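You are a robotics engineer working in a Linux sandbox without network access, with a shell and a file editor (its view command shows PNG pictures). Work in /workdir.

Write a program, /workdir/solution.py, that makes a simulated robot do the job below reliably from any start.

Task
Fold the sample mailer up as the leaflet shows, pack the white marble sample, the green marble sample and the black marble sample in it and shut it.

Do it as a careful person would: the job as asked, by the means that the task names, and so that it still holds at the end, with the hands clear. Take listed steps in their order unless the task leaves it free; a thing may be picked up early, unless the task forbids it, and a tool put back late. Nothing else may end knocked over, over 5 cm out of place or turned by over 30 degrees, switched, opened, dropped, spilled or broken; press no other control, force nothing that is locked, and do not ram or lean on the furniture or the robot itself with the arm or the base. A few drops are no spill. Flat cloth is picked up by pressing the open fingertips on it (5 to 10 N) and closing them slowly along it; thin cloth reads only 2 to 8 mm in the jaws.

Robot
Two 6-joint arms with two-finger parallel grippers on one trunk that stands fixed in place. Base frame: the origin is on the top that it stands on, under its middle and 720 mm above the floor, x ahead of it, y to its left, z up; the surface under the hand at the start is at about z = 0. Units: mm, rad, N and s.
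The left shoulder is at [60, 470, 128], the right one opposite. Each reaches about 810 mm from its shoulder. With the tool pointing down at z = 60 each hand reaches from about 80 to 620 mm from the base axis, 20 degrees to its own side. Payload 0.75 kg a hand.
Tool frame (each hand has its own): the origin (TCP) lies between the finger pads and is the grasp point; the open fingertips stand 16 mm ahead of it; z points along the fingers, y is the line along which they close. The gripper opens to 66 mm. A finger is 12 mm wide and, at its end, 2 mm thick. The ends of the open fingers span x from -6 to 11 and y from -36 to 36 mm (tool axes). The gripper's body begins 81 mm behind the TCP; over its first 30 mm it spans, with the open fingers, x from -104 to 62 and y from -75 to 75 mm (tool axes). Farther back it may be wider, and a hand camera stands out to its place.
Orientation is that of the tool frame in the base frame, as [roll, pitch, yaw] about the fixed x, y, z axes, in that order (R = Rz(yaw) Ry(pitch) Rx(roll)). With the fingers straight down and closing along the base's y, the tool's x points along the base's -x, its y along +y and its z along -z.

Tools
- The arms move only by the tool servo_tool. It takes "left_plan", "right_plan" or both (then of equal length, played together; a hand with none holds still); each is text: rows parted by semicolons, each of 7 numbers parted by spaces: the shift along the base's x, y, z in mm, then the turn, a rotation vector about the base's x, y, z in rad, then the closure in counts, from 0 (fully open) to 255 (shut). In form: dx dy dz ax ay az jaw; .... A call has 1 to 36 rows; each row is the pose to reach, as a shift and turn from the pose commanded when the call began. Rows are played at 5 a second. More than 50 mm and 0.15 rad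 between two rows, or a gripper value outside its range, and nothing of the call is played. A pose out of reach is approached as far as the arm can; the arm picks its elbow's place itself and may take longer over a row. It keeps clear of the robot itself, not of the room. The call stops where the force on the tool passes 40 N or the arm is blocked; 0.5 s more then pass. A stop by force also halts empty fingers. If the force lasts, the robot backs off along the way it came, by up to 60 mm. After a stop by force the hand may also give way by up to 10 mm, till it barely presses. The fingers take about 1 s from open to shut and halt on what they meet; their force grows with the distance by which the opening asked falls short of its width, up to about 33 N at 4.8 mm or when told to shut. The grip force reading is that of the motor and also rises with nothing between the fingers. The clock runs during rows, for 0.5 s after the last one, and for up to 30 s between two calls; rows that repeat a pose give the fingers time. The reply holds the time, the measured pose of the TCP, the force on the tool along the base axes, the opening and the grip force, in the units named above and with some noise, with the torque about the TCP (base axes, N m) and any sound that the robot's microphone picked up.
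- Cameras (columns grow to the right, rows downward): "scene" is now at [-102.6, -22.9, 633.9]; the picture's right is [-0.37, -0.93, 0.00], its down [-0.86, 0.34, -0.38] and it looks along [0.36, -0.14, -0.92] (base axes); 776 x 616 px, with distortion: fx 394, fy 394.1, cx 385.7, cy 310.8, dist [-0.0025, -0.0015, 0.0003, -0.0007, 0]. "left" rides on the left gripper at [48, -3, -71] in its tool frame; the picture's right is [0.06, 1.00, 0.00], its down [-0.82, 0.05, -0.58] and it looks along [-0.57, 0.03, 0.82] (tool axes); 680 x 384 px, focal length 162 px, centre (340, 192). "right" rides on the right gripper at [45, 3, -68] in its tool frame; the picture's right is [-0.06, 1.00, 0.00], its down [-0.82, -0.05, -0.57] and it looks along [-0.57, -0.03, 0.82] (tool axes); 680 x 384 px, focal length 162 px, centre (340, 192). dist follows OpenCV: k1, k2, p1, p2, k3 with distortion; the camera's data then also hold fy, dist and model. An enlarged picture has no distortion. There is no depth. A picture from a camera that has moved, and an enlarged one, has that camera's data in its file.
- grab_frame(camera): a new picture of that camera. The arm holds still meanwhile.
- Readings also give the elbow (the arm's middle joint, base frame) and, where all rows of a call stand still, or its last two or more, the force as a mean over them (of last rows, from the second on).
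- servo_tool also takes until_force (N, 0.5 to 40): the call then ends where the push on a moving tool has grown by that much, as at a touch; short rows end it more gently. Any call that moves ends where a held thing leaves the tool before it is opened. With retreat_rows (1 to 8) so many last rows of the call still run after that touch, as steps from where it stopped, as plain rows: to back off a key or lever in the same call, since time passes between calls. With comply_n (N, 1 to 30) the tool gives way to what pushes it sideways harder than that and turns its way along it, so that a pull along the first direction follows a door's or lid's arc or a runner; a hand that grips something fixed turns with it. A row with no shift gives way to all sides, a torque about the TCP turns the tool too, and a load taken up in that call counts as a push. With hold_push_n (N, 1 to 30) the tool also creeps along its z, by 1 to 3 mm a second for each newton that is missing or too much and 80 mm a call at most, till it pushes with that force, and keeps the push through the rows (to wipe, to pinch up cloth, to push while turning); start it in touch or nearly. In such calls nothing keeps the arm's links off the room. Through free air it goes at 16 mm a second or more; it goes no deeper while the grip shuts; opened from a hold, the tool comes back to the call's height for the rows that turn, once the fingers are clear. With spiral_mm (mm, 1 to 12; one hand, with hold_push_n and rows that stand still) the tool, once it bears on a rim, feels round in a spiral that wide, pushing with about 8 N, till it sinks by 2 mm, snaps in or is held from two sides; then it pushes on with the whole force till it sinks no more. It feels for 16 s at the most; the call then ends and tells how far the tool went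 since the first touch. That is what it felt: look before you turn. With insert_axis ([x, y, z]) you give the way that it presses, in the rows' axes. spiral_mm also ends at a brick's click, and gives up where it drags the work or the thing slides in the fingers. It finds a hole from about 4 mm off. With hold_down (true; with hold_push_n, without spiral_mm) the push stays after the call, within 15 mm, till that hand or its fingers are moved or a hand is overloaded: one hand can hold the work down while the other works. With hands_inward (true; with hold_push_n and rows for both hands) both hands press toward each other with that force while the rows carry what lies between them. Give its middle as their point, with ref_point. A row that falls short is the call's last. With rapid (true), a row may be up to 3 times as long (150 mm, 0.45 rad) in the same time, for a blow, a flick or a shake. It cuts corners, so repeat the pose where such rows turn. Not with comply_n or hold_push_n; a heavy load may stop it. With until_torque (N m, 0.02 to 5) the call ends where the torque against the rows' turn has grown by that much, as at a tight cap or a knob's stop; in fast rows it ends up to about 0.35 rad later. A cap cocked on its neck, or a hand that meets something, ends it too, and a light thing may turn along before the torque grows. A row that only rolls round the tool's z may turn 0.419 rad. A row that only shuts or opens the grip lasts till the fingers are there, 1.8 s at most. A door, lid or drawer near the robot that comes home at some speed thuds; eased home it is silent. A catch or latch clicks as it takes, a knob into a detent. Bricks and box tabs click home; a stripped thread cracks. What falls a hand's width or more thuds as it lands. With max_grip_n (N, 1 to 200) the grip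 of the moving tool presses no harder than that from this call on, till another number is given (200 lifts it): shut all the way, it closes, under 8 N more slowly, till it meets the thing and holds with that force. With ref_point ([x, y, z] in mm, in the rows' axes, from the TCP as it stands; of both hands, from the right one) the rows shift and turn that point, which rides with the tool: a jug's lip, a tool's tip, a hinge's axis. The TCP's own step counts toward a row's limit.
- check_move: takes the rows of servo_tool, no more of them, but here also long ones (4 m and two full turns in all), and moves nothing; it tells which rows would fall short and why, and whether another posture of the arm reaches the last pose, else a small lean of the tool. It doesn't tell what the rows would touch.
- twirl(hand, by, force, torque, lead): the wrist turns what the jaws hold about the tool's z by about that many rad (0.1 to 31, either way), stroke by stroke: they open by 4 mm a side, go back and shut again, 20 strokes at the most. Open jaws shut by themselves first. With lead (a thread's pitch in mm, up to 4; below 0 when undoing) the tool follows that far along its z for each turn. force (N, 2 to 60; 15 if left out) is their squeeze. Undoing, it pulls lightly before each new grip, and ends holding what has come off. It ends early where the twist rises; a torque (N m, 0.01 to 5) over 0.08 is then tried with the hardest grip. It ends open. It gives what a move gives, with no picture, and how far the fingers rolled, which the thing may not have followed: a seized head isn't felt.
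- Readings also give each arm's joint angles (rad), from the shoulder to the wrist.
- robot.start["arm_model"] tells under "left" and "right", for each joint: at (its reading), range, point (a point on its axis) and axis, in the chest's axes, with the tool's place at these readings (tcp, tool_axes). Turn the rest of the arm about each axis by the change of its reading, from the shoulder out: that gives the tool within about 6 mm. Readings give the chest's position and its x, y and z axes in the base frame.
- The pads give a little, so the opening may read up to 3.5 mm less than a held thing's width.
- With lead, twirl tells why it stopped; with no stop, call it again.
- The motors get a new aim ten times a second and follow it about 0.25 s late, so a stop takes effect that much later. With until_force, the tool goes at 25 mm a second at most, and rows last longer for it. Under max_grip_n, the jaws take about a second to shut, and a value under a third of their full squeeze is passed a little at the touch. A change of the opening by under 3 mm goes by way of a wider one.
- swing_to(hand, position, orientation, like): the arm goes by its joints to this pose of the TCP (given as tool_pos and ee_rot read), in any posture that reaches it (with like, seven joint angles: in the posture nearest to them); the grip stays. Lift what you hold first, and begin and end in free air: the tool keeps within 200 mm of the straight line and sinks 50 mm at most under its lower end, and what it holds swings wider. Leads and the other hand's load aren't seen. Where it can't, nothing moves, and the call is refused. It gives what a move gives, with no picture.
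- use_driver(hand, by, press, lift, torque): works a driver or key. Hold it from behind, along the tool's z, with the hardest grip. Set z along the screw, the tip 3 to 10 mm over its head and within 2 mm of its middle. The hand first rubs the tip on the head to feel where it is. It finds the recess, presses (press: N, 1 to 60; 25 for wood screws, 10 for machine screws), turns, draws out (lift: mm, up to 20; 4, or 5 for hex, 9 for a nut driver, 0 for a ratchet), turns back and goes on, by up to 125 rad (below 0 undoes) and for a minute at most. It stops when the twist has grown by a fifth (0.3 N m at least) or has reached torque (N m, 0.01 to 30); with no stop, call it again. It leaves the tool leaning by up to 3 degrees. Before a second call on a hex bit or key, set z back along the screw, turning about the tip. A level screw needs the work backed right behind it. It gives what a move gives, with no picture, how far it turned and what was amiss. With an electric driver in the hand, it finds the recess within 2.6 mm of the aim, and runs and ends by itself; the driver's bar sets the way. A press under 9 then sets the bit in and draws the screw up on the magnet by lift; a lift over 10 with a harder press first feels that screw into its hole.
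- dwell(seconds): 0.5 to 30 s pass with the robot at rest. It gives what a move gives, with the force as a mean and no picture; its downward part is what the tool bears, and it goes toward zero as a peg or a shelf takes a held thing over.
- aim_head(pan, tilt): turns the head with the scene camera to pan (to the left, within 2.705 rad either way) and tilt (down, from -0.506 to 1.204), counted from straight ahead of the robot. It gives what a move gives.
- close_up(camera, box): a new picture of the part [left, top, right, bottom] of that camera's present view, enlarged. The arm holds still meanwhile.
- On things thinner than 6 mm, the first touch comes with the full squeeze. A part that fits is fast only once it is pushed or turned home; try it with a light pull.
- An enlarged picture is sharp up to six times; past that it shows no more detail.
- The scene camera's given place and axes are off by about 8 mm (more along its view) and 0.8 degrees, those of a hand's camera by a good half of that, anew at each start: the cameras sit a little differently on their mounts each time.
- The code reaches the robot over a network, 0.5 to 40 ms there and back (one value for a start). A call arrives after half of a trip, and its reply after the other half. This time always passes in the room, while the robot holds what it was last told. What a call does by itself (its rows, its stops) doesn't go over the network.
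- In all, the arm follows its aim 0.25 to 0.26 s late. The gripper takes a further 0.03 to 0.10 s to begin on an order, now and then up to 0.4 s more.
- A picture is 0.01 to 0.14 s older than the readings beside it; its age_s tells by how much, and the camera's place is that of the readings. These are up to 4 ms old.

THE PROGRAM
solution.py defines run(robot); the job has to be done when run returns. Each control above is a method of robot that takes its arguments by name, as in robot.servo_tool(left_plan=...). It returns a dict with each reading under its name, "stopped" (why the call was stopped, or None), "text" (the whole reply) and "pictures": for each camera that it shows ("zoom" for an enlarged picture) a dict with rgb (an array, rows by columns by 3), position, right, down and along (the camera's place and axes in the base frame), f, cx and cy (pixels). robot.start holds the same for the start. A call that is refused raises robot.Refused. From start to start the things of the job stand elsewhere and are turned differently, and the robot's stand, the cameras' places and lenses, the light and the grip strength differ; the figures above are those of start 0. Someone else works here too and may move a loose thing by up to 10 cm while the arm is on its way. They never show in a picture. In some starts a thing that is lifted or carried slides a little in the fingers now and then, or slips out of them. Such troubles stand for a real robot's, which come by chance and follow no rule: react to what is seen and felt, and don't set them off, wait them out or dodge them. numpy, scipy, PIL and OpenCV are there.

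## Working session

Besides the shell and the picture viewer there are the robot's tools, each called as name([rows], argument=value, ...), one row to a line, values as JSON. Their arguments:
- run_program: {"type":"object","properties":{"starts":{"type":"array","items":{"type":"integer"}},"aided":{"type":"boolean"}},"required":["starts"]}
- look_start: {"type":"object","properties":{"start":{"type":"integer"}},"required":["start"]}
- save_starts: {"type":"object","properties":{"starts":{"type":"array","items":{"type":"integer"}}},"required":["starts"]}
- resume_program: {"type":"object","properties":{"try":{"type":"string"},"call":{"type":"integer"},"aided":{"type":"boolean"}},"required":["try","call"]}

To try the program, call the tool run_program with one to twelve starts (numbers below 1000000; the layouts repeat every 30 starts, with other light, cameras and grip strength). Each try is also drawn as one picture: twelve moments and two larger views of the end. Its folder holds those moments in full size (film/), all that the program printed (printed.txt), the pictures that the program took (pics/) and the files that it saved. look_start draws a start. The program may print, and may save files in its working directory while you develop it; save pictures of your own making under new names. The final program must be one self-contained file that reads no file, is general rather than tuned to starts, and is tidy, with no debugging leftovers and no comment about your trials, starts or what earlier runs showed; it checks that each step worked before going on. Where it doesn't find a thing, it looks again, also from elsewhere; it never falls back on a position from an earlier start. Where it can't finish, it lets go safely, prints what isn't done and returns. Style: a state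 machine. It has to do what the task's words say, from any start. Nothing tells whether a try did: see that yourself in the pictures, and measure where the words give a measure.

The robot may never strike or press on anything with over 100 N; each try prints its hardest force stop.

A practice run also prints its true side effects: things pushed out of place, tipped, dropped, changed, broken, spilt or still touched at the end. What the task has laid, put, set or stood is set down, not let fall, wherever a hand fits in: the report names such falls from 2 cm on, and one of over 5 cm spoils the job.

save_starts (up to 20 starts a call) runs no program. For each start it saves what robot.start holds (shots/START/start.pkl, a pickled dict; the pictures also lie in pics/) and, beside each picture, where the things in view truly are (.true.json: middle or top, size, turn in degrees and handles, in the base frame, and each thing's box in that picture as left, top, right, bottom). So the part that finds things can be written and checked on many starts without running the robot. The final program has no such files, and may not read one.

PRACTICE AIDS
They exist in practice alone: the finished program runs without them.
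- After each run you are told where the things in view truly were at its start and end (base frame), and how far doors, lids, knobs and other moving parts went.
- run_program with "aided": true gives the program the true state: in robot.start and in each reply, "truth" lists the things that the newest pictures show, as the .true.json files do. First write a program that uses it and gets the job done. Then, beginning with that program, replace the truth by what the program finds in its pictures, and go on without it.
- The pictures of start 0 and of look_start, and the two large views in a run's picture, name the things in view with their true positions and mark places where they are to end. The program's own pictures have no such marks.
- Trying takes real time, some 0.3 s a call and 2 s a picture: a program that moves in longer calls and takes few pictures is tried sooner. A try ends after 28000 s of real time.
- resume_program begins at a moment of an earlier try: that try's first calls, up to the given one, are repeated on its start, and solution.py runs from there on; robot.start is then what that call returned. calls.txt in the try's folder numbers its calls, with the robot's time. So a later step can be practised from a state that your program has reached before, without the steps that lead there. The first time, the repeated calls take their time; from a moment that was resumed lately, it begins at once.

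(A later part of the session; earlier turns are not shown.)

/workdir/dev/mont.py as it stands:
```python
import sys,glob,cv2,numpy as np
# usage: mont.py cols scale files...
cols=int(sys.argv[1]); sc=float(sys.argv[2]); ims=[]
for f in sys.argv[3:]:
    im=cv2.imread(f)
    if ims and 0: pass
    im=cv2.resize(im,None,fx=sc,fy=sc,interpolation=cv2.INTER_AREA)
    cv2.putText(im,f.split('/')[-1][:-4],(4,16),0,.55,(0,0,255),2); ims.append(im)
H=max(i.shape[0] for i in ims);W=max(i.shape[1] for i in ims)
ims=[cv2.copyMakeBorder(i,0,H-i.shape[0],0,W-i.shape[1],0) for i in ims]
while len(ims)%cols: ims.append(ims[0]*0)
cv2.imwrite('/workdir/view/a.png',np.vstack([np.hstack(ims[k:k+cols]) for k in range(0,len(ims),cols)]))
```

```bash
cd /workdir && cat src/a_base.py
```

```text
"""Fold the sample mailer, pack the three marble samples in it and shut it.

Units are mm, N and, unless a name says otherwise, degrees. The mailer's frame has its origin under the
middle of the base panel, with u toward the lid, v to the left and z up.
"""
import re

import cv2
import numpy as np
from scipy.spatial.transform import Rotation

HANDS = ('left', 'right')
SIDE = {'left': 1, 'right': -1}
OTHER = {'left': 'right', 'right': 'left'}
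UP, DOWN = np.array([0., 0., 1.]), np.diag([-1., 1., -1.])
OPEN, SHUT = 66., 0.
TIP_AHEAD, WRIST_BEHIND = 16., 216.
SLIDING_FRICTION = .55


class Failed(Exception):
    """A step did not work."""


# ---------------------------------------------------------------- geometry

def vec(*values):
    return np.array(values, float)


def turn(rotvec):
    return cv2.Rodrigues(np.asarray(rotvec, float))[0]


def turn_of(matrix):
    return Rotation.from_matrix(matrix).as_rotvec()


def rot_x(angle):
    return turn([np.radians(angle), 0, 0])


def rot_y(angle):
    return turn([0, np.radians(angle), 0])


def rot_z(angle):
    return turn([0, 0, np.radians(angle)])


def cos(angle):
    return np.cos(np.radians(angle))


def sin(angle):
    return np.sin(np.radians(angle))


def wrap(angle, period=360):
    return (angle + period / 2) % period - period / 2


def norm(vector):
    return float(np.linalg.norm(vector))


def leaning(lean, toward, roll=0):
    """Tool axes whose fingers point down and, by `lean`, toward the heading `toward`.

    With no roll the fingers close in the plane of the lean.
    """
    return rot_z(toward) @ rot_y(-lean) @ rot_z(roll + 90) @ DOWN


class Frame:
    """A place on the table."""

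    def __init__(self, x=0., y=0., yaw=0.):
        self.x, self.y, self.yaw = x, y, yaw
        self.origin, self.axes = vec(x, y, 0), rot_z(yaw)

    def world(self, points):
        return np.asarray(points, float) @ self.axes.T + self.origin

    def local(self, points):
        return (np.asarray(points, float) - self.origin) @ self.axes

    def moved(self, step):
        return Frame(self.x + step[0], self.y + step[1], self.yaw + step[2])

    def step_to(self, goal):
        return vec(goal.x - self.x, goal.y - self.y, wrap(goal.yaw - self.yaw))

    def near(self, goal, distance, angle=180):
        step = self.step_to(goal)
        return norm(step[:2]) <= distance and abs(step[2]) <= angle


# ---------------------------------------------------------------- arms

class Pose:
    """Where the point between the fingertips is to be, the opening, and the force it is to put forth."""

    def __init__(self, at=None, axes=None, gap=None, push=(0, 0, 0)):
        self.at = None if at is None else np.array(at, float)
        self.axes, self.gap, self.push = axes, gap, np.array(push, float)

    def after(self, last, frame):
        return Pose(last.at if self.at is None else frame.world(self.at),
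                    last.axes if self.axes is None else frame.axes @ self.axes,
                    last.gap if self.gap is None else self.gap, frame.axes @ self.push)

    def toward(self, goal, share):
        return Pose(self.at + share * (goal.at - self.at),
                    turn(share * turn_of(goal.axes @ self.axes.T)) @ self.axes,
                    self.gap + share * (goal.gap - self.gap), self.push + share * (goal.push - self.push))


class Arm:
    """An arm's kinematics, its calibration and what it was last told."""
    JOINTS = [0, 1, 3, 4, 5, 6]
    STIFFNESS = vec(72, 200, 130, 40, 110, 10)

    def __init__(self, hand, start):
        model, chest = start['arm_model'][hand], vec(0, 0, 128)
        self.hand = hand
        self.zero = np.array(model['at'])[self.JOINTS]
        self.range = np.array(model['range'])[self.JOINTS]
        self.points = np.array(model['point'])[self.JOINTS] + chest
        self.shafts = np.array(model['axis'])[self.JOINTS]
        self.shafts /= np.linalg.norm(self.shafts, axis=1)[:, None]
        self.tcp = np.array(model['tcp']) + chest
        self.tool = Rotation.from_matrix(np.array(model['tool_axes']).T).as_matrix()
        self.joint_error, self.shift, self.mount = np.zeros(6), np.zeros(3), np.zeros(6)
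        self.heading = np.zeros(6)
        self.read(start)
        self.rebase(self.gap)

    def read(self, reply):
        key = self.hand + '_'
        self.read_at = vec(*reply[key + 'tool_pos'])
        self.read_axes = Rotation.from_euler('xyz', reply[key + 'ee_rot']).as_matrix()
        self.joints = np.array(reply[key + 'joint angles'])[self.JOINTS]
        self.force = vec(*reply[key + 'contact_force'])
        self.gap = reply[key + 'finger_gap']
        self.correct()

    def correct(self):
        """Work out where the fingertips truly are."""
        at, axes, _ = self.forward(self.joints)
        true_at, true_axes, _ = self.forward(self.joints + self.joint_error)
        self.axes = true_axes @ axes.T @ self.read_axes
        self.at = self.read_at + true_at - at + self.shift + TIP_AHEAD * self.axes[:, 2]

    def adopt(self, shift):
        """Take the fingertips to be so far from where they were thought to be."""
        self.shift = self.shift + shift
        self.goal = Pose(self.goal.at + shift, self.goal.axes, self.goal.gap)
        self.correct()

    def rebase(self, gap):
        """Take the measured pose as the commanded one, as the robot does after a stop."""
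        self.told = self.read_at, self.read_axes
        self.goal = Pose(self.at, self.axes, gap)
        self.bias = np.zeros(6)
        self.unsure = True

    def forward(self, joints):
        axes, offset, points, shafts = np.eye(3), np.zeros(3), [], []
        for point, shaft, angle in zip(self.points, self.shafts, joints - self.zero):
            points.append(axes @ point + offset)
            shafts.append(axes @ shaft)
            step = turn(shaft * angle)
            offset = axes @ (point - step @ point) + offset
            axes = axes @ step
        at, shafts = axes @ self.tcp + offset, np.array(shafts)
        return at, axes @ self.tool, np.vstack([np.cross(shafts, at - np.array(points)).T, shafts.T])

    def inverse(self, at, axes, joints):
        joints = np.array(joints)
        for _ in range(40):
            now, now_axes, jacobian = self.forward(joints)
            miss = np.r_[at - now, 200 * cv2.Rodrigues(axes @ now_axes.T)[0].ravel()]
            jacobian[3:] *= 200
            step = np.linalg.solve(jacobian.T @ jacobian + 10 * np.eye(6), jacobian.T @ miss)
            size = np.abs(step).max()
            joints += step * min(1, .3 / max(size, 1e-9))
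            if size < 2e-5:
                break
        return joints

    def joints_for(self, pose, near):
        """The joint readings at which the fingertips are truly at the pose."""
        at = pose.at - TIP_AHEAD * pose.axes[:, 2] - self.shift
        return self.inverse(at, pose.axes, near + self.joint_error) - self.joint_error

    def lag(self, joints, heading, push):
        """How far the joints stay behind their aim from weight, friction and a push at the tips."""
        _, axes, jacobian = self.forward(joints)
        lever = -(jacobian[2] + np.cross(jacobian[3:].T, -130 * axes[:, 2])[:, 2])
        rising = vec(-4, .024 * lever[1] - 5.2, 2, .1 * lever[3] - 4, .1 * lever[4] - 2.6, -5)
        falling = vec(4, .086 * lever[1] - 6.9, .029 * lever[2] + 8.8, .1 * lever[3] + 4, .1 * lever[4] + 3, 5)
        torque = jacobian[:3].T @ push + jacobian[3:].T @ np.cross(TIP_AHEAD * axes[:, 2], push)
        return ((rising + falling + heading * (rising - falling)) / 2 - torque / self.STIFFNESS) * 1e-3

    def aims(self, poses):
        """The poses to command so that the fingertips pass through the given ones."""
        joints = rest = self.inverse(self.read_at, self.read_axes, self.joints)
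        aims = []
        for pose in poses:
            joints = self.joints_for(pose, joints)
            moving = np.abs(joints - rest) > .0012
            self.heading = np.where(moving, np.sign(joints - rest), self.heading)
            rest = np.where(moving, joints, rest)
            aims.append(self.forward(joints - self.lag(joints, self.heading, pose.push) + self.bias)[:2])
        return aims

    def posture(self, pose):
        """The joint readings for a pose, with the wrist bent down and no joint wound past half a turn."""
        wrist = pose.at - WRIST_BEHIND * pose.axes[:, 2] - self.shift
        reach = wrist - self.points[0]
        joints = vec(np.arctan2(reach[1], reach[0]) * self.shafts[0, 2], 0, 1.5, 0, 0, 0)
        for _ in range(15):
            at, axes, jacobian = self.forward(joints)
            lever = (TIP_AHEAD - WRIST_BEHIND) * axes[:, 2]
            slopes = jacobian[:3, :3] + np.cross(jacobian[3:, :3].T, lever).T
            joints[:3] += np.clip(np.linalg.lstsq(slopes, wrist - at - lever, rcond=1e-2)[0], -.25, .25)
        basis = np.c_[jacobian[3:, 3:5], np.cross(*jacobian[3:, 3:5].T)]
        joints[3:] = Rotation.from_matrix(basis.T @ pose.axes @ axes.T @ basis).as_euler('XYX')
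        return joints - self.joint_error

    def miss(self):
        """How far each joint is from its goal."""
        now = self.inverse(self.read_at, self.read_axes, self.joints)
        return self.joints_for(self.goal, now) - now

    def reckon_told(self):
        """In free air, recover the commanded pose from the measured one."""
        now = self.inverse(self.read_at, self.read_axes, self.joints)
        self.told = self.forward(now - self.lag(now, self.heading, np.zeros(3)))[:2]
        self.unsure = False

    def after_stop(self):
        """Recover the commanded pose from the measured one and the load on the joints."""
        now = self.inverse(self.read_at, self.read_axes, self.joints)
        self.told = self.forward(now - self.lag(now, np.zeros(6), -self.force))[:2]
        self.bias, self.unsure = np.zeros(6), True


class Body:
    """The robot's two arms, moved in the calibrated frame. A move that is stopped raises Failed."""
    MAX_ROWS = 28

    def __init__(self, robot):
        self.robot = robot
        self.arms = {hand: Arm(hand, robot.start) for hand in HANDS}
        self.heard = ''

    def call(self, control, **arguments):
        try:
            reply = getattr(self.robot, control)(**arguments)
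        except self.robot.Refused as refusal:
            raise Failed('the robot refused %s: %s' % (control, refusal))
        if 'left_tool_pos' in reply:
            for arm in self.arms.values():
                arm.read(reply)
        self.heard += str(reply.get('heard') or '')
        return reply

    def picture(self, camera):
        return self.call('grab_frame', camera=camera)['pictures'][camera]

    def wait(self, seconds):
        self.call('dwell', seconds=seconds)

    def swing(self, hand, pose):
        """Go by the joints through free air; this also fixes the commanded pose."""
        arm = self.arms[hand]
        gap, tcp = arm.goal.gap, pose.at - TIP_AHEAD * pose.axes[:, 2]
        reply = self.call('swing_to', hand=hand, position=list(tcp), like=list(np.insert(arm.posture(pose), 2, 0)),
                          orientation=list(Rotation.from_matrix(pose.axes).as_euler('xyz')))
        arm.rebase(gap)
        if reply['stopped']:
            raise Failed('the %s arm was stopped on its way' % hand)
        arm.told, arm.goal, arm.unsure = (tcp, pose.axes), Pose(pose.at, pose.axes, gap), False

    def move(self, frame=Frame(), step=35, turn_step=5.5, linger=0, squeeze=None, **paths):
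        """Take one hand or both through poses given in the frame, and linger for so many rows at the last."""
        paths = {hand: path if isinstance(path, list) else [path] for hand, path in paths.items()}
        rows = {hand: [] for hand in paths}
        last = {hand: self.arms[hand].goal for hand in paths}
        for poses in zip(*paths.values()):
            goals = {hand: pose.after(last[hand], frame) for hand, pose in zip(paths, poses)}
            count = max(max(norm(goal.at - last[hand].at) / step,
                            np.degrees(norm(turn_of(goal.axes @ last[hand].axes.T))) / turn_step,
                            norm(goal.push - last[hand].push) / 5) for hand, goal in goals.items())
            count = max(1, int(np.ceil(count - 1e-6)))
            for hand, goal in goals.items():
                rows[hand] += [last[hand].toward(goal, (k + 1) / count) for k in range(count)]
            last = goals
        rows = {hand: poses + [poses[-1]] * linger for hand, poses in rows.items()}
        for k in range(0, len(next(iter(rows.values()))), self.MAX_ROWS):
            self.play({hand: poses[k:k + self.MAX_ROWS] for hand, poses in rows.items()},
                      {'max_grip_n': squeeze} if squeeze else {})

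    def play(self, rows, options):
        """Play rows of poses in one call. If the call ends because the fingers lost touch, play the rest anew."""
        aims = {hand: [self.arms[hand].told] + self.arms[hand].aims(poses) for hand, poses in rows.items()}
        plans, sources = {hand + '_plan': [] for hand in rows}, []
        for k in range(len(next(iter(rows.values())))):
            steps = {hand: (aim[k + 1][0] - aim[k][0], turn_of(aim[k + 1][1] @ aim[k][1].T))
                     for hand, aim in aims.items()}
            parts = 1 + int(max(max(norm(shift) / 48, norm(twist) / .14) for shift, twist in steps.values()))
            sources += [k] * parts
            for hand, (shift, twist) in steps.items():
                (at, axes), (from_at, from_axes) = aims[hand][0], aims[hand][k]
                jaw = round(255 * np.clip(1 - rows[hand][k].gap / OPEN, 0, 1))
                for share in np.arange(1, parts + 1) / parts:
                    row = *(from_at + share * shift - at), *turn_of(turn(share * twist) @ from_axes @ axes.T)
                    plans[hand + '_plan'].append(' '.join('%.4f' % x for x in row) + ' %d' % jaw)
        reply = self.call('servo_tool', **{key: '; '.join(plan) for key, plan in plans.items()}, **options)
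        for hand, poses in rows.items():
            self.arms[hand].told, self.arms[hand].goal = aims[hand][-1], poses[-1]
        trouble = reply['stopped']
        for hand, arm in self.arms.items():
            short = hand + ' hand out of reach' in reply['text']
            if reply['stopped'] or short:
                arm.after_stop()
            if short and norm(arm.at - arm.goal.at) > 15:
                trouble = trouble or 'the %s hand fell short' % hand
        if not trouble:
            return
        row = re.search(r'stopped in row (\d+)', reply['text'])
        if 'left the tool' in reply['text'] and row:
            first = max(1, sources[min(int(row[1]), len(sources)) - 1])
            count = sources[-1] + 1 - first
            rest = {hand: rows[hand][first:] if hand in rows else [arm.goal] * count for hand, arm in self.arms.items()}
            return self.play(rest, options) if count else None
        for arm in self.arms.values():
            arm.goal = Pose(arm.at, arm.axes, SHUT if arm.goal.gap < 1 and arm.gap < 40 else arm.gap)
        raise Failed('a hand was stopped: %s' % trouble)

    def route(self, hand, frame, pose, height):
        """The way to a pose over the given height, with the wrist's joints turning evenly."""
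        arm = self.arms[hand]
        goal = pose.after(arm.goal, frame)
        ends = [Pose((*end.at[:2], max(end.at[2], height)), end.axes) for end in (arm.goal, goal)]
        first, last = arm.joints_for(ends[0], arm.joints), arm.posture(ends[1])
        way = [Pose(ends[0].at)]
        for share in np.linspace(0, 1, 7)[1:]:
            axes = arm.forward(first + share * (last - first) + arm.joint_error)[1]
            way.append(Pose(ends[0].at + share * (ends[1].at - ends[0].at), axes, goal.gap))
        return way + [Pose(goal.at, goal.axes)]

    def travel(self, frame=Frame(), height=0, exact=True, **poses):
        """Take one hand or both through free air to poses given in the frame."""
        self.move(step=45, turn_step=7, **{hand: self.route(hand, frame, pose, height) for hand, pose in poses.items()})
        if exact:
            self.settle(*poses)

    def settle(self, *hands, within=1.2):
        """In free air, take out what the joints' friction has left of the way."""
        for attempt in range(3):
            off = [hand for hand in hands if norm(self.arms[hand].at - self.arms[hand].goal.at) > within]
            for hand in hands:
                arm = self.arms[hand]
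                if arm.unsure or (hand in off and norm(arm.at - arm.goal.at) > 4):
                    arm.reckon_told()
                    arm.bias = np.zeros(6)
                elif hand in off and attempt:
                    arm.bias += np.clip(.7 * arm.miss(), -.015, .015)
            if not off:
                break
            self.move(**{hand: Pose() for hand in off})
        for hand in hands:
            self.arms[hand].bias = np.zeros(6)

    def touch_down(self, *hands):
        """Sink until the fingertips, or what they hold, bear on something."""
        sinking = [self.arms[hand] for hand in hands]
        for _ in range(18):
            heights = {arm: arm.at[2] for arm in sinking}
            self.move(**{arm.hand: Pose(arm.goal.at - 2.5 * UP) for arm in sinking})
            for arm, height in heights.items():
                if arm.force[2] > np.interp(height - arm.at[2], (1, 2.5), (5, 16)):
                    arm.goal = Pose((*arm.goal.at[:2], arm.at[2]), arm.goal.axes, arm.goal.gap)
                    sinking.remove(arm)
            if not sinking:
                return
        raise Failed('the fingers met nothing to bear on')

    def press(self, hand, force):
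        """Press down where the fingertips are."""
        arm = self.arms[hand]
        self.move(linger=1, **{hand: Pose((*arm.goal.at[:2], arm.at[2]), push=-force * UP)})

    def rub(self, force, **goals):
        """Slide to poses while pressing down, at whatever height the fingertips have met the table."""
        paths = {}
        for hand, goal in goals.items():
            arm = self.arms[hand]
            way = vec(*(goal.at - arm.goal.at)[:2], 0)
            push = force * (SLIDING_FRICTION * way / max(norm(way), 3) - UP)
            paths[hand] = [Pose(vec(*arm.goal.at[:2], arm.at[2]) + share * way, axes, push=push)
                           for share, axes in ((.2, None), (1, goal.axes))]
        self.move(step=12, **paths)

    def lift(self, height, *hands):
        """Stop pressing and rise by so much."""
        self.move(**{hand: [Pose(), Pose(self.arms[hand].goal.at + height * UP)] for hand in hands})

    def draw_back(self, hand, distance):
        """Retreat along the fingers."""
        goal = self.arms[hand].goal
        self.move(**{hand: Pose(goal.at - distance * goal.axes[:, 2])})
```

```bash
cd /workdir && cat dev/dry2.py; cat dev/S; ls; ls tries | tail -30
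```

```text
"""usage: dry2.py [-v] [-to state] starts -- runs the final program on a kinematic stand-in and reports limits and clearances."""
import os,sys,pickle,json,glob
for f in sorted(glob.glob('/workdir/src/[a-g]_*.py')): exec(compile(open(f).read(),f,'exec'))
from scipy.spatial import cKDTree
np.set_printoptions(precision=1,suppress=True)
def cuboid(x,y,z,d=10):
    g=np.stack(np.meshgrid(*[np.linspace(a,b,2+int(abs(b-a)/d)) for a,b in(x,y,z)],indexing='ij'),-1)
    m=np.ones(g.shape[:3],bool); m[1:-1,1:-1,1:-1]=False; return g[m]
BODY=np.vstack([cuboid((-30,30),(-75,75),(-127,-97)),cuboid((30,62),(-20,20),(-125,-87)),cuboid((-104,-30),(-25,25),(-140,-97)),cuboid((-32,32),(-32,32),(-250,-127),16)])
def fingers(gap): return np.array([(x*(6+5*min(s,65)/65),k*(gap/2+y*(2+.5*min(s,65))),-s) for s in np.arange(0,97,8.) for x in(-1,1) for y in(0,1) for k in(-1,1)])
def cloud(a): return [a.at+P@a.axes.T for P in (fingers(a.goal.gap),BODY)]
def links(a):
    q=a.joints; axes,off=np.eye(3),np.zeros(3); pts=[]
    for p,s,x in zip(a.points,a.shafts,q-a.zero):
        pts.append(axes@p+off); st=turn(s*x); off=axes@(p-st@p)+off; axes=axes@st
    return np.linspace(pts[2],pts[4],12)
class D: pass
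def panels(m):
    out=[]
    for S in m.solids():
        T=S[1::2]; c=T.mean(0); E=np.vstack([np.linspace(a,b,2+int(norm(a-b)/10)) for a,b in zip(T,np.roll(T,-1,0))]); out.append(np.vstack([c+k*(E-c) for k in (1,.75,.5,.25)]))
    return out
def report(b,h,st):
    a=b.arms[h]; F,B=cloud(a); o=b.arms[OTHER[h]]; O=np.vstack(cloud(o)); A=np.vstack([F,B])
    d={'hand':cKDTree(O).query(A,distance_upper_bound=40)[0].min(),'pole':min(np.linalg.norm(A[:,:2],axis=1).min(),np.linalg.norm(links(a)[:,:2],axis=1).min()-30)-27,'table':B[:,2].min()+12,
       'arm':cKDTree(links(o)).query(np.vstack([A[::4],links(a)]))[0].min()-35}
    if D.leaf is not None:
        P=D.leaf.local(A); d['leaflet']=np.max([(-96+np.minimum(P[:,2],265)*.5-P[:,0])*.9,np.abs(P[:,1])-210,P[:,2]-265],0).min()+10
    A2=np.vstack([A,links(a)-(0,0,35)])
    for t in D.things+[{'name':'sample','centre':(f.x,f.y),'yaw':f.yaw,'size':(70,35,16),'foot_top_z':(0,16)} for c,f in D.S.items() if c!=D.held and c not in D.job.packed]:
        P=Frame(*t['centre'][:2],t['yaw']).local(A2); sx,sy=t['size'][:2]
        side=np.linalg.norm(P[:,:2],axis=1)-sx/2 if sx==sy else np.maximum(np.abs(P[:,0])-sx/2,np.abs(P[:,1])-sy/2)
        d['T:'+t['name']]=min(d.get('T:'+t['name'],999),np.maximum(side,P[:,2]-t['foot_top_z'][1]).min()+12)
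    if D.P is not None:
        x=cKDTree(B).query(D.P,distance_upper_bound=20)[0]
        if x.min()<15: d['body:'+D.names[x.argmin()]]=x.min()+13
    for k,v in d.items(): st[k]=min(st.get(k,1e9),v)
    st.setdefault('q',[]).append(a.joints.copy())
def play(s,rows,options):
    S={h:{} for h in rows}; D.P=None; D.calls+=1; n=len(next(iter(rows.values()))); D.t+=n*.2+.5
    if D.job.mailer and D.panels:
        PP=panels(D.job.mailer); D.names=np.array(sum([[k]*len(p) for k,p in zip(PANELS,PP)],[])); P=np.vstack(PP); up=P[:,2]>8
        if up.any(): D.P,D.names=P[up],D.names[up]
    for k in range(n):
        for h in rows:
            a=s.arms[h]; p=rows[h][k]; q=a.joints_for(p,a.joints_for(a.goal.toward(p,.5),a.joints))
            a.joints=q; a.read_at,a.read_axes,_=a.forward(q); a.correct(); a.goal=p; a.gap=p.gap if p.gap>0 else 34; a.force=-p.push; a.unsure=False
            if norm(a.at-p.at)>1.5: S[h]['MISS']=max(norm(a.at-p.at),S[h].get('MISS',0))
        if k%2==0 or k==n-1:
            for h in rows: report(s,h,S[h])
    s.heard='click'
    for h,st in S.items():
        Q=np.array(st.pop('q')); a=s.arms[h]; m=np.minimum(Q-a.range[:,0],a.range[:,1]-Q).min(0)
        bad=['j%d lim %.2f'%(i+1,m[i]) for i in range(6) if m[i]<.12]+(['j5 %.2f'%np.abs(Q[:,4]).min()] if np.abs(Q[:,4]).min()<.15 else [])
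        bad+=['%s %.0f'%kv for kv in st.items() if kv[1]<(40 if kv[0]=="T:sample" and "-s" in sys.argv else 20) or kv[0]=='MISS']
        if bad or D.verbose:
            f=sys._getframe()
            while not f.f_code.co_filename.endswith('g_job.py') or f.f_code.co_name in('move','travel','go_home','follow','hold_down'): f=f.f_back
            print('  ',D.state,f.f_code.co_name,f.f_lineno,h[0],a.at.round(),'q',Q[-1].round(1) if D.verbose else '',' '.join(bad))
def swing(s,h,p):
    a=s.arms[h]; a.joints=a.joints_for(p,a.posture(p)); a.read_at,a.read_axes,_=a.forward(a.joints); a.correct(); a.goal=Pose(p.at,p.axes,66)
def touch(s,*hs,**k): pass
Body.picture=lambda s,c:D.st['pictures']['scene']; Body.play=play; Body.swing=swing; Body.settle=lambda s,*h,**k:None; Body.call=lambda s,*a,**k:{}; Body.touch_down=touch
Eyes.grey_area=lambda s,c:D.calls*100*(D.state=="pack"); Eyes.samples=lambda s,cs:{c:D.S[c] for c in cs}; Eyes.hand_chart=lambda *a:None; Eyes.level=lambda s,b:b
Job.check_pinch=lambda *a:None; Job.check_hold=lambda *a:None
def look(s,*c):
    if s.room is None: s.mailer=Mailer(D.M)
    return s.mailer.angles
Job.look=look; _pick=Job.pick; _set=Job.set_down; _slide=Job.slide; _Room=Room.__init__
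def pick(s,hand,colour,frame,grip,*o):
    D.seen=frame; D.held=colour
    if D.info: print('   pick',hand,colour,frame.origin,'yaw %.0f'%frame.yaw,'z',grip.axes[:,2].round(2),'strain %.0f'%s.strain(hand,frame,grip))
    _pick(s,hand,colour,frame,grip,*o)
def set_down(s,hand,frame,*a): D.S[D.held]=frame; _set(s,hand,frame,*a); D.held=None if D.state!="pack" else D.held
def room(s,chart,solids,arms):
    _Room(s,chart,solids,arms)
    if D.st['left_tool_pos'][1]<200:
        P=chart.places[...,:2]; s.distance[:]=np.min([100+0*P[...,0]]+[np.linalg.norm(P-t['centre'][:2],axis=2)-t['size'][0]/2 for t in D.things if t['size'][0]==t['size'][1]],0)
Job.pick=pick; Job.set_down=set_down; Room.__init__=room
def find_samples(*a): return [(1,'',D.seen)]
def hand_view(*a): return None
def place_camera(*a): return None,100
def sighting(*a): return 0
def calibrate(*a): return 0
def fit_mailer(c,m,*a): return m,0
args=sys.argv[1:]; D.verbose='-v' in args; D.info='-i' in args; D.panels='-p' in args; to=[a[3:] for a in args if a.startswith('to=')]
for n in [int(a) for a in args if a.isdigit()] or range(30):
    D.st=pickle.load(open(f'/workdir/shots/{n}/start.pkl','rb')); T=json.load(open(f'/workdir/shots/{n}/pics/000_scene.true.json')); T=T if isinstance(T,list) else T['things']
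    F=lambda t,d=0:Frame(*t['centre'][:2],wrap(t['yaw']+d)); D.M=[F(t,90) for t in T if t['name']=='sample mailer'][0]; D.S=dict(zip(COLOURS,[F(t) for t in T if t['name']=='marble sample']))
    D.leaf=([F(t,90) for t in T if t['name']=='leaflet' and t['centre'][1]<0]+[None])[0]; D.calls=D.t=0; D.held=None
    D.things=[t for t in T if 'foot_top_z' in t and not any(w in t['name'] for w in('sample','leaflet'))]
    if n==19: D.things.append({'name':'barrel lid','centre':(295,215),'size':(85,85,25),'yaw':0,'foot_top_z':(0,25)})
    class R: start=D.st; Refused=KeyError
    j=D.job=Job(R); print('start',n)
    for state,tries,_ in j.states:
        D.state=state.__name__
        for k in range(tries+1):
            if state(): break
        else: print('NOT DONE',D.state); break
        if D.state in to: break
    if D.info: print('   calls',D.calls,'t',round(D.t))
#!/usr/bin/env python3
# summary of a batch: ./S 063
import sys,glob,re
for d in sorted(glob.glob('/workdir/runs/%s*'%sys.argv[1]),key=lambda p:int(p.split('start')[-1])):
    L=open(d+'/log.txt').read().split('\n'); A={}
    for l in L:
        if ' true ' in l or ' wait ' in l: A.update(re.findall(r'(\w+)=(-?\d+)',l))
    S=[l for l in L if l.count('np.float64')>=2]
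    uv=sorted([(int(float(a)),int(float(b))) for a,b in re.findall(r'np.float64\(([-\d.]+)\), np.float64\(([-\d.]+)\)',S[-1])],key=lambda p:p[1]) if S else ''
    lk=[l for l in L if ' look ' in l][-1]
    print(d.split('start')[-1],' '.join('%s=%s'%(k,A.get(k)) for k in('l','bw','tf','llw','rlw')),uv,'| seen',lk.split('bare')[1].split(' ',2)[2],'| F',sum('FAILED' in l for l in L),'M',sum('MOVED' in l for l in L))
__pycache__
dev
mk
pics
runs
shots
solution.py
src
src_060
src_065
start0
viewls: cannot access 'tries': No such file or directory
```

```bash
cd /workdir && ls runs/066_start141/pics | tail -40 | tr '\n' ' '; grep -n "" runs/066_start141/log.txt | sed -n '/side_walls/,$p' | cut -c1-220 | head -60
```

```text
503_right.json 503_right.png 508_zoom.json 508_zoom.png 509_zoom.json 509_zoom.png 524_left.json 524_left.png 525_right.json 525_right.png 530_zoom.json 530_zoom.png 536_zoom.json 536_zoom.png 538_zoom.json 538_zoom.png 594_zoom.json 594_zoom.png 604_zoom.json 604_zoom.png 613_zoom.json 613_zoom.png 615_zoom.json 615_zoom.png 633_zoom.json 633_zoom.png 639_zoom.json 639_zoom.png 655_zoom.json 655_zoom.png 663_zoom.json 663_zoom.png 670_zoom.json 670_zoom.png 685_zoom.json 685_zoom.png 691_zoom.json 691_zoom.png 693_zoom.json 693_zoom.png 134:#459 t721 STATE side_walls cpu 39
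135:#460 t721   look (218.0 0.3 0.7) bare 0 b=75 lo=-1 lt=-0 li=0 ro=-1 rt=-1 ri=5
136:#460 t721      true (214.0 2.0 1.0) 
137:#475 t749    wait raise_side:1674<side_walls:1599 lfe=79 fw=89 rfe=90 row=91 rbe=91 lbe=74
138:#479 t761 STATE side_walls cpu 40
139:#480 t761   look (218.7 1.0 0.4) bare 0 b=74 lo=-2 lt=6 li=-1 ro=44 rt=2 ri=5
140:#480 t761      true (214.0 3.0 1.0) lwt=1 riw=1 rwt=1
141:#486 t775   look (187.7 2.6 1.4) bare 0 b=79 ro=44
142:#486 t775      true (183.0 4.0 2.0) bw=75 fw=90 l=2 lbe=74 lfe=79 low=1 lwt=1 rbe=77 tf=13
143:#488 t778   look (187.9 2.9 1.7) bare 0 b=88 ro=41
144:#488 t778      true (183.0 4.0 2.0) bw=87 fw=90 l=2 lbe=74 lfe=79 low=1 lwt=1 rbe=83 tf=3
145:#503 t811 !! lock_side:1700<side_walls:1608 stopped in row 8 (right hand): the held thing left the tool; the commanded pose is now the measured one
146:#540 t877 STATE side_walls cpu 43
147:#541 t877   look (189.9 2.6 1.6) bare 0 b=81 lo=-1 lt=5 li=-4 ro=49 rt=57 ri=56
148:#541 t877      true (186.0 4.0 2.0) lbe=74 low=1 lwt=1
149:#550 t896 STATE side_walls cpu 44
150:#551 t896   look (220.7 -4.1 -0.4) bare 0 b=80 lo=-1 lt=4 li=-2 ro=44 rt=52 ri=59
151:#551 t896      true (216.0 -2.0 0.0) rwt=58
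152:#560 t912   look (215.7 -2.1 0.3) bare 0 b=87 ro=44
153:#560 t912      true (211.0 0.0 1.0) bw=86 fw=90 l=1 lbe=74 lfe=79 rbe=82 riw=54 tf=3
154:#562 t914   look (216.2 -1.7 0.7) bare 0 b=90 ro=44
155:#562 t914      true (212.0 0.0 1.0) bw=89 fw=90 l=1 lbe=74 lfe=79 rbe=85 riw=54
156:#568 t927 !! roll_side:1686<side_walls:1605 right hand out of reach, approached as far as the arm can: row 11 (row 11: joint 6 at its end (1 is at the shoulder); short by 4.0 mm and 0.035 rad)
157:#568 t927 FAILED roll_side:1686<side_walls:1605 a hand was stopped: the right hand fell short
158:#575 t937 !! let_go:1248 right hand out of reach, approached as far as the arm can: row 1 (row 1: joint 6 at its end (1 is at the shoulder); short by 24.0 mm and 0.017 rad)
159:#575 t937 FAILED let_go:1248 a hand was stopped: the right hand fell short
160:#576 t938 !! let_go:1248 right hand out of reach, approached as far as the arm can: row 1 (row 1: joint 6 at its end (1 is at the shoulder); short by 36.0 mm and 0.0 rad)
161:#576 t938 FAILED let_go:1248 a hand was stopped: the right hand fell short
162:#577 t938 !! let_go:1248 right hand out of reach, approached as far as the arm can: row 1 (row 1: joint 6 at its end (1 is at the shoulder); short by 36.0 mm and 0.017 rad)
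163:#577 t938 FAILED let_go:1248 a hand was stopped: the right hand fell short
164:#578 t941 STATE side_walls cpu 46
165:#579 t941   look (213.6 13.1 1.7) bare 3 b=83 lo=-4 lt=7 li=-1 ro=50 rt=51 ri=62
166:#579 t941      true (209.0 15.0 2.0) lbe=74 lfe=79
167:#585 t954   look (210.0 12.4 2.3) bare 0 b=87 ro=47
168:#585 t954      true (205.0 14.0 3.0) bw=86 fw=89 l=1 lbe=74 lfe=78 rbe=83 riw=54 tf=3
169:#589 t965 !! roll_side:1686<side_walls:1605 right hand out of reach, approached as far as the arm can: row 11 (row 11: joint 6 at its end (1 is at the shoulder); short by 4.0 mm and 0.035 rad)
170:#589 t965 FAILED roll_side:1686<side_walls:1605 a hand was stopped: the right hand fell short
171:#596 t975 !! let_go:1248 right hand out of reach, approached as far as the arm can: row 1 (row 1: joint 6 at its end (1 is at the shoulder); short by 24.0 mm and 0.017 rad)
172:#596 t975 FAILED let_go:1248 a hand was stopped: the right hand fell short
173:#597 t976 !! let_go:1248 right hand out of reach, approached as far as the arm can: row 1 (row 1: joint 6 at its end (1 is at the shoulder); short by 25.0 mm and 0.0 rad)
174:#597 t976 FAILED let_go:1248 a hand was stopped: the right hand fell short
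175:#598 t977 !! let_go:1248 right hand out of reach, approached as far as the arm can: row 1 (row 1: joint 6 at its end (1 is at the shoulder); short by 34.0 mm and 0.0 rad)
176:#598 t977 FAILED let_go:1248 a hand was stopped: the right hand fell short
177:#599 t980 STATE side_walls cpu 48
178:#600 t980   look (207.2 24.5 3.6) bare 0 b=83 lo=-2 lt=1 li=0 ro=50 rt=58 ri=62
179:#600 t980      true (203.0 26.0 4.0) lbe=74 lfe=78
180:#607 t998 STATE side_walls cpu 49
181:#608 t998   look (220.6 -3.2 0.2) bare 0 b=81 lo=-2 lt=1 li=3 ro=44 rt=53 ri=60
182:#608 t998      true (216.0 -1.0 1.0) rwt=58
183:#615 t1012   look (217.3 -3.8 0.8) bare 0 b=87 ro=43
184:#615 t1012      true (213.0 -2.0 1.0) bw=86 fw=90 l=2 lbe=74 lfe=78 rbe=82 riw=54 tf=3
185:#618 t1022 !! roll_side:1686<side_walls:1605 right hand out of reach, approached as far as the arm can: row 11 (row 11: joint 6 at its end (1 is at the shoulder); short by 3.0 mm and 0.035 rad)
186:#618 t1022 FAILED roll_side:1686<side_walls:1605 a hand was stopped: the right hand fell short
187:#625 t1033 !! let_go:1248 right hand out of reach, approached as far as the arm can: row 1 (row 1: joint 6 at its end (1 is at the shoulder); short by 24.0 mm and 0.017 rad)
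188:#625 t1033 FAILED let_go:1248 a hand was stopped: the right hand fell short
189:#626 t1033 !! let_go:1248 right hand out of reach, approached as far as the arm can: row 1 (row 1: joint 6 at its end (1 is at the shoulder); short by 37.0 mm and 0.017 rad)
190:#626 t1033 FAILED let_go:1248 a hand was stopped: the right hand fell short
191:#627 t1034 !! let_go:1248 right hand out of reach, approached as far as the arm can: row 1 (row 1: joint 6 at its end (1 is at the shoulder); short by 34.0 mm and 0.0 rad)
192:#627 t1034 FAILED let_go:1248 a hand was stopped: the right hand fell short
193:#628 t1037 STATE side_walls cpu 50
```

```bash
cd /workdir && cat dev/dbg2.py | head -120; ls runs/066_start141/pics | awk -F_ '$1>=470 && $1<=600' | grep png | tr '\n' ' '
```

```text
# ---- dev only
import pickle, json, time, os, sys, glob, traceback
np.set_printoptions(precision=1, suppress=True, linewidth=220)
_log = open('log.txt', 'a')
Body.n = 0; Body.truth = None; Body.t = 0
def log(*a): print('#%d t%.0f' % (Body.n, Body.t), *a, file=_log, flush=True)
def where():
    f = sys._getframe(2); out = []
    while f:
        if isinstance(f.f_locals.get('self'), Job) and f.f_code.co_name not in ('move', 'travel', 'run', '<lambda>', 'go_home'): out.append('%s:%d' % (f.f_code.co_name, f.f_lineno))
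        f = f.f_back
    return '<'.join(out)
_call = Body.call; _seen = {}
_trace = open('trace.txt', 'a')
def _c(s, control, **k):
    r = _call(s, control, **k); Body.n += 1; Body.t = r.get('time_s', Body.t)
    if r.get('truth'):
        Body.truth = r['truth']
        for t in Body.truth:
            if 'mailer' in t['name'] or 'marble' in t['name']: continue
            c = vec(*t['centre']); L = _seen.setdefault(t['name'], []); k = [i for i, o in enumerate(L) if norm(o - c) < 45]
            if not k: L.append(c)
            elif norm(L[k[0]] - c) > 1.5: log('MOVED', t['name'], L[k[0]], c); L[k[0]] = c
    if control in ('servo_tool', 'swing_to', 'dwell'):
        odd = [l for l in r['text'].split('\n') if not l.startswith(('time_s', 'left_', 'right_', 'left joints', 'right joints', 'chest', 'head', 'stops so far'))]
        if odd: log('!!', where(), ' | '.join(odd)[:230])
    else:
        print('#%d t%.0f %s %s' % (Body.n, Body.t, where(), control), file=_trace, flush=True)
    return r
Body.call = _c
_play = Body.play
def _p(s, rows, *a):
    try: _play(s, rows, *a)
    finally:
        F = Job.it.mailer.frame if Job.it.mailer else Frame()
        print('#%d t%.0f %s' % (Body.n, Body.t, where()), *['| %s %s e%s F%s g%.1f' % (h[0], F.local(x.goal.at), (x.at - x.goal.at) @ F.axes, (x.force @ F.axes).round(), x.gap) for h, x in s.arms.items() if h in rows], file=_trace, flush=True)
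Body.play = _p
def short(name): return ''.join(w[0] for w in name.split())
def true_angles():
    return {''.join(w[0] for w in t['name'].split()[2:]): t['now'] for t in Body.truth or [] if 'now' in t and 'mailer' in t['name']}
def true_box():
    M = [t for t in Body.truth or [] if t['name'] == 'sample mailer']
    return Frame(*M[0]['centre'][:2], M[0]['yaw'] + 90) if M else None
def fr(f): return '(%.1f %.1f %.1f)' % (f.x, f.y, wrap(f.yaw)) if f else '-'
def true_samples():
    M = true_box(); return [(fr(Frame(*t['centre'][:2], t['yaw'])), t['centre'][2], t.get('tilt'), M and tuple(M.local(t['centre'])[:2].round())) for t in Body.truth or [] if t['name'] == 'marble sample']
def tell_truth():
    if Body.truth: log('     true', fr(true_box()), ' '.join('%s=%.0f' % kv for kv in sorted(true_angles().items()) if abs(kv[1]) > .5))
_fit = fit_mailer
def fit_mailer(chart, mailer, creases, *a):
    m, bare = _fit(chart, mailer, creases, *a)
    log('  look', fr(m.frame), 'bare %.0f' % bare, ' '.join('%s=%.0f' % (short(k), m.angles[k]) for k in creases)); tell_truth()
    return m, bare
_find = find_samples
def find_samples(chart, *a):
    r = _find(chart, *a); log('  samples', *['%s %.2f %s' % (c, f, fr(p)) for f, c, p in r if f > .55])
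    if Body.truth: log('     true', *[x[0] for x in true_samples()])
    return r
_cal = calibrate
def calibrate(arm, S):
    m = _cal(arm, S)
    if len(S) >= 6: log('  cal', arm.hand, len(S), 'miss %.2f' % m, arm.joint_error * 1e3, arm.shift)
    return m
_finit = Failed.__init__
def _fi(s, *a): _finit(s, *a); log('FAILED', where(), *a)
Failed.__init__ = _fi
KINDS = ('Job', 'Body', 'Arm', 'Pose', 'Frame', 'View', 'Mailer', 'Room', 'Eyes')
def _plain(o):
    if type(o).__name__ in KINDS: return ('@', type(o).__name__, _plain({k: v for k, v in o.__dict__.items() if k not in ('robot', 'states') and not (type(o).__name__ == 'Eyes' and k == 'body') and not (type(o).__name__ == 'Job' and k == 'arms')}))
    if isinstance(o, dict): return {k: _plain(v) for k, v in o.items()}
    if isinstance(o, list): return [_plain(v) for v in o]
    if isinstance(o, tuple): return tuple(_plain(v) for v in o)
    return o
def _rich(o):
    if isinstance(o, tuple) and len(o) == 3 and isinstance(o[0], str) and o[0] == '@':
        x = object.__new__(globals()[o[1]]); x.__dict__.update(_rich(o[2])); return x
    if isinstance(o, dict): return {k: _rich(v) for k, v in o.items()}
    if isinstance(o, list): return [_rich(v) for v in o]
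    if isinstance(o, tuple): return tuple(_rich(v) for v in o)
    return o
def snap(job, half=125, at=(20, 0, 40)):
    b = job.body; u, v = job.eyes.view.pixels(job.mailer.frame.world(at)); hh = half * 616 / 776
    u = min(max(u, half), 775 - half); v = min(max(v, hh), 615 - hh)
    p = b.call('close_up', camera='scene', box=[int(u - half), int(v - hh), int(u + half), int(v + hh)])['pictures']['zoom']
    cv2.imwrite('z%03d.png' % Body.n, p['rgb'][:, :, ::-1]); tell_truth()
RESUME = None; STOP = None; SNAPS = []; WATCH = {}
_move = Job.move
def _m(s, **k):
    _move(s, **k); name = sys._getframe(1).f_code.co_name
    if name in WATCH:
        A = {}
        for cam in WATCH[name][0]:
            if cam == 'zoom':
                u, v = s.eyes.view.pixels(s.mailer.frame.world((10, 0, 40))); p = s.body.call('close_up', camera='scene', box=[int(u - 110), int(v - 87), int(u + 110), int(v + 87)])['pictures']['zoom']
            else: p = s.body.picture(cam)
            A.update(true_angles())
        log('   w', name, sys._getframe(1).f_lineno, ' '.join('%s=%.0f' % (n, A[n]) for n in WATCH[name][1].split() if n in A), *['| %s F%s g%.1f' % (h[0], (x.force @ s.mailer.frame.axes).round(), x.gap) for h, x in s.arms.items() if h in k])
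Job.move = _m
_wait = Body.wait
def _w(s, t):
    _wait(s, t)
    if 'wait' in WATCH:
        A = {}
        for cam in HANDS: s.picture(cam); A.update(true_angles())
        log('   wait', where(), ' '.join('%s=%.0f' % kv for kv in A.items() if abs(kv[1]) > 20))
Body.wait = _w
def _wrap(job, state):
    def entered():
        if state.__name__ == STOP: raise StopIteration
        log('STATE', state.__name__, 'cpu %.0f' % time.process_time())
        pickle.dump((state.__name__, _plain(job)), open('mark_%d.pkl' % Body.n, 'wb'))
        return state()
    entered.__name__ = state.__name__
    return entered
def _snapped(name):
    f = getattr(Job, name)
    def g(s, *a, **k):
        r = f(s, *a, **k); log('  after', name); snap(s); return r
472_zoom.png 490_left.png 491_right.png 494_right.png 502_left.png 503_right.png 508_zoom.png 509_zoom.png 524_left.png 525_right.png 530_zoom.png 536_zoom.png 538_zoom.png 594_zoom.png 
```

```bash
cd /workdir && awk '{n=substr($1,2)+0} n>=489 && n<=541' runs/066_start141/trace.txt | cut -c1-170; python3 dev/mont.py 3 0.6 runs/066_start141/pics/{530,536,538,594}_zoom.png runs/066_start141/pics/52{4_left,5_right}.png
```

```text
#489 t785 roll_side:1690<side_walls:1605 | r [  -5.5 -254.    86. ] e[-0.5  1.3 -1.4] F[-0.  0.  1.] g0.0
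#490 t786 roll_side:1690<side_walls:1605 | r [ -15. -235.   70.] e[ 0.   1.1 -0.9] F[0. 0. 2.] g0.0
#491 t787 roll_side:1690<side_walls:1605 | r [ -15. -235.   70.] e[ 0.3  0.5 -1.2] F[ 0.  1. -0.] g0.0
#492 t788 roll_side:1690<side_walls:1605 | r [ -15. -235.   70.] e[-0.3  0.9 -0.1] F[ 1.  3. -0.] g0.0
#493 t792 roll_side:1691<side_walls:1605 | r [ -15.  -121.9   95.1] e[ 0.4 -0.6 -2. ] F[-1. -3. -1.] g65.8
#494 t796 roll_side:1693<side_walls:1605 | r [-15.  -72.   29.9] e[1.8 2.7 1.3] F[-1. -2.  4.] g48.1
#495 t798 free_tuck_flap:1658<side_walls:1606 | l [ 56.6  47.4 191.1] e[ 1.5 -0.1  0.4] F[-1.  1. -1.] g50.2
#496 t800 free_tuck_flap:1659<side_walls:1606 | l [-23.4 157.4 131.1] e[1.6 0.6 2. ] F[ 2. -2.  0.] g50.2
#497 t802 grip_front_wall:1626<side_walls:1607 | l [-61.6  61.8  82.1] e[ 0.1  1.1 -1.3] F[-0. -0.  2.] g40.1
#498 t803 grip_front_wall:1626<side_walls:1607 | l [-61.6  61.8  82.1] e[ 0.1  1.  -1.4] F[-0.  3. -0.] g40.1
#499 t804 grip_front_wall:1626<side_walls:1607 | l [-61.6  61.8  82.1] e[-1.1 -0.7  1.4] F[ 0. -0. -2.] g40.1
#500 t805 grip_front_wall:1626<side_walls:1607 | l [-61.6  61.8  82.1] e[ 1.  -1.4  2.2] F[ 1. -1. -0.] g40.1
#501 t807 grip_front_wall:1627<side_walls:1607 | l [-61.6  48.   34. ] e[ 0.9 -0.  -0.2] F[ 0. -1.  1.] g40.1
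#502 t809 grip_front_wall:1628<side_walls:1607 | l [-56.6  48.   34. ] e[-0.4 -1.  -0.8] F[-1.  3. -0.] g2.3
#504 t812 lock_side:1700<side_walls:1608 | l [-56.6  48.   34. ] e[ 0.4 -1.   0.9] F[-1.  3.  0.] g2.3 | r [-15.  -79.8  20.8] e[4.2 2.7 2.9] F[ 1. -6. -1.] g27.6
#504 t812 lock_side:1700<side_walls:1608 | r [-15.  -79.8  20.8] e[4.2 2.7 2.9] F[ 1. -6. -1.] g27.6
#505 t815 lock_side:1703<side_walls:1608 | r [-15. -85.  20.] e[4.5 3.8 5.1] F[2. 1. 1.] g20.5
#506 t816 lock_side:1704<side_walls:1608 | r [-15. -85.  20.] e[3.6 3.3 4.9] F[ 1. -3.  4.] g20.1
#507 t818 lock_side:1705<side_walls:1608 | r [-15. -85.  20.] e[3.6 3.2 4.8] F[ 1. -1.  5.] g20.6
#508 t820 lock_side:1706<side_walls:1608 | r [-15. -85.  16.] e[3.2 3.9 3.8] F[ 2.  2. 15.] g21.6
#509 t821 lock_side:1707<side_walls:1608 | r [-15. -85.  18.] e[2.6 2.5 2.9] F[ 2.  1. -2.] g21.6
#510 t823 lock_side:1703<side_walls:1608 | r [-15. -85.  20.] e[2.7 2.  2.2] F[-0. -6. -0.] g19.6
#511 t824 lock_side:1704<side_walls:1608 | r [-15. -85.  20.] e[3.1 1.8 2.7] F[ 1. -7.  0.] g19.4
#512 t826 lock_side:1705<side_walls:1608 | r [-15. -85.  20.] e[3.2 2.1 2.5] F[ 2. -1.  2.] g19.4
#513 t828 lock_side:1706<side_walls:1608 | r [-15. -85.  16.] e[2.4 2.5 1.5] F[ 1.  2. 12.] g20.5
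#514 t830 lock_side:1707<side_walls:1608 | r [-15. -85.  18.] e[4.2 3.2 5.2] F[ 2. -3. -0.] g19.5
#515 t832 lock_side:1703<side_walls:1608 | r [-15. -85.  20.] e[3.9 2.1 3.1] F[ 1. -2.  4.] g16.6
#516 t834 lock_side:1704<side_walls:1608 | r [-15. -85.  20.] e[4.8 1.4 3.6] F[ 1. -1.  2.] g18.2
#517 t835 lock_side:1705<side_walls:1608 | r [-15. -85.  20.] e[4.8 1.3 3.6] F[0. 0. 2.] g18.2
#518 t837 lock_side:1706<side_walls:1608 | r [-15. -85.  16.] e[3.3 2.2 1.2] F[ 1.  3. 13.] g19.4
#519 t839 lock_side:1707<side_walls:1608 | r [-15. -85.  18.] e[1.2 2.9 4.7] F[ 2. -3. -3.] g20.6
#520 t841 lock_side:1703<side_walls:1608 | r [-15. -85.  20.] e[2.3 1.9 2.7] F[-0. -1.  3.] g16.5
#521 t842 lock_side:1704<side_walls:1608 | r [-15. -85.  20.] e[1.1 2.3 2.3] F[ 1. -3.  0.] g21.7
#522 t844 lock_side:1705<side_walls:1608 | r [-15. -85.  20.] e[1.1 1.8 2. ] F[ 0. -2.  3.] g18.7
#523 t846 lock_side:1706<side_walls:1608 | r [-15. -85.  16.] e[0.9 2.3 0.4] F[ 1.  1. 11.] g19.8
#524 t848 lock_side:1707<side_walls:1608 | r [-15. -85.  18.] e[2.  3.4 4.8] F[ 0. -4.  0.] g21.4
#525 t849 lock_side:1703<side_walls:1608 | r [-15. -85.  20.] e[2.1 2.1 2.5] F[-0. -3.  4.] g17.0
#526 t850 lock_side:1704<side_walls:1608 | r [-15. -85.  20.] e[2.1 2.1 2.4] F[1. 0. 4.] g17.8
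#527 t852 lock_side:1705<side_walls:1608 | r [-15. -85.  20.] e[2.1 2.2 2.3] F[ 1. -1.  4.] g17.5
#528 t853 lock_side:1706<side_walls:1608 | r [-15. -85.  16.] e[1.9 1.9 1. ] F[ 2.  2. 12.] g18.0
#529 t856 lock_side:1707<side_walls:1608 | r [-15. -85.  18.] e[2.1 3.3 4.3] F[ 0. -1. -0.] g21.1
#530 t857 lock_side:1703<side_walls:1608 | r [-15. -85.  20.] e[2.9 2.1 2.4] F[-1. -1.  3.] g16.6
#531 t858 lock_side:1704<side_walls:1608 | r [-15. -85.  20.] e[2.9 2.1 2.2] F[ 1. -1.  6.] g16.1
#532 t860 lock_side:1705<side_walls:1608 | r [-15. -85.  20.] e[2.8 2.2 2.1] F[ 1. -1.  5.] g16.8
#533 t862 lock_side:1706<side_walls:1608 | r [-15. -85.  16.] e[ 1.7  1.9 -0.4] F[ 0.  2. 10.] g17.4
#534 t864 lock_side:1707<side_walls:1608 | r [-15. -85.  18.] e[1.4 3.  4.2] F[ 1. -1.  0.] g20.5
#535 t865 lock_side:1711<side_walls:1608 | r [-15. -85.  18.] e[1.1 4.5 4.6] F[1. 1. 2.] g32.5
#536 t866 lock_side:1712<side_walls:1608 | r [-15. -85.  80.] e[2.5 4.5 5.5] F[ 0. -0. -0.] g32.7
#537 t868 free_front_wall:1632<side_walls:1609 | l [-55.1  48.   34. ] e[-0.3 -0.3 -1.7] F[-1.  0.  0.] g35.5
#538 t869 free_front_wall:1634<side_walls:1609 | l [-55.1  63.2  86.9] e[ 1.1 -1.7 -0.1] F[-0. -0. -2.] g35.5
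#539 t875 side_walls:1610 | l [ 42.7 362.4 192. ] e[-0.3 -1.8  0.2] F[-0. -1. -2.] g35.5 | r [  70.4 -391.4  219. ] e[1.3 6.  4.3] F[ 0. -1. -2.] g32.7
#540 t877 side_walls:1610 | l [ 53.6 395.7 200. ] e[ 1.2 -1.4  1. ] F[-1. -0. -2.] g35.5 | r [  79.8 -425.4  230. ] e[2.3 5.7 4. ] F[-2.  0. -3.] g32.7
#541 t877 look:1259<side_walls:1587 close_up
```

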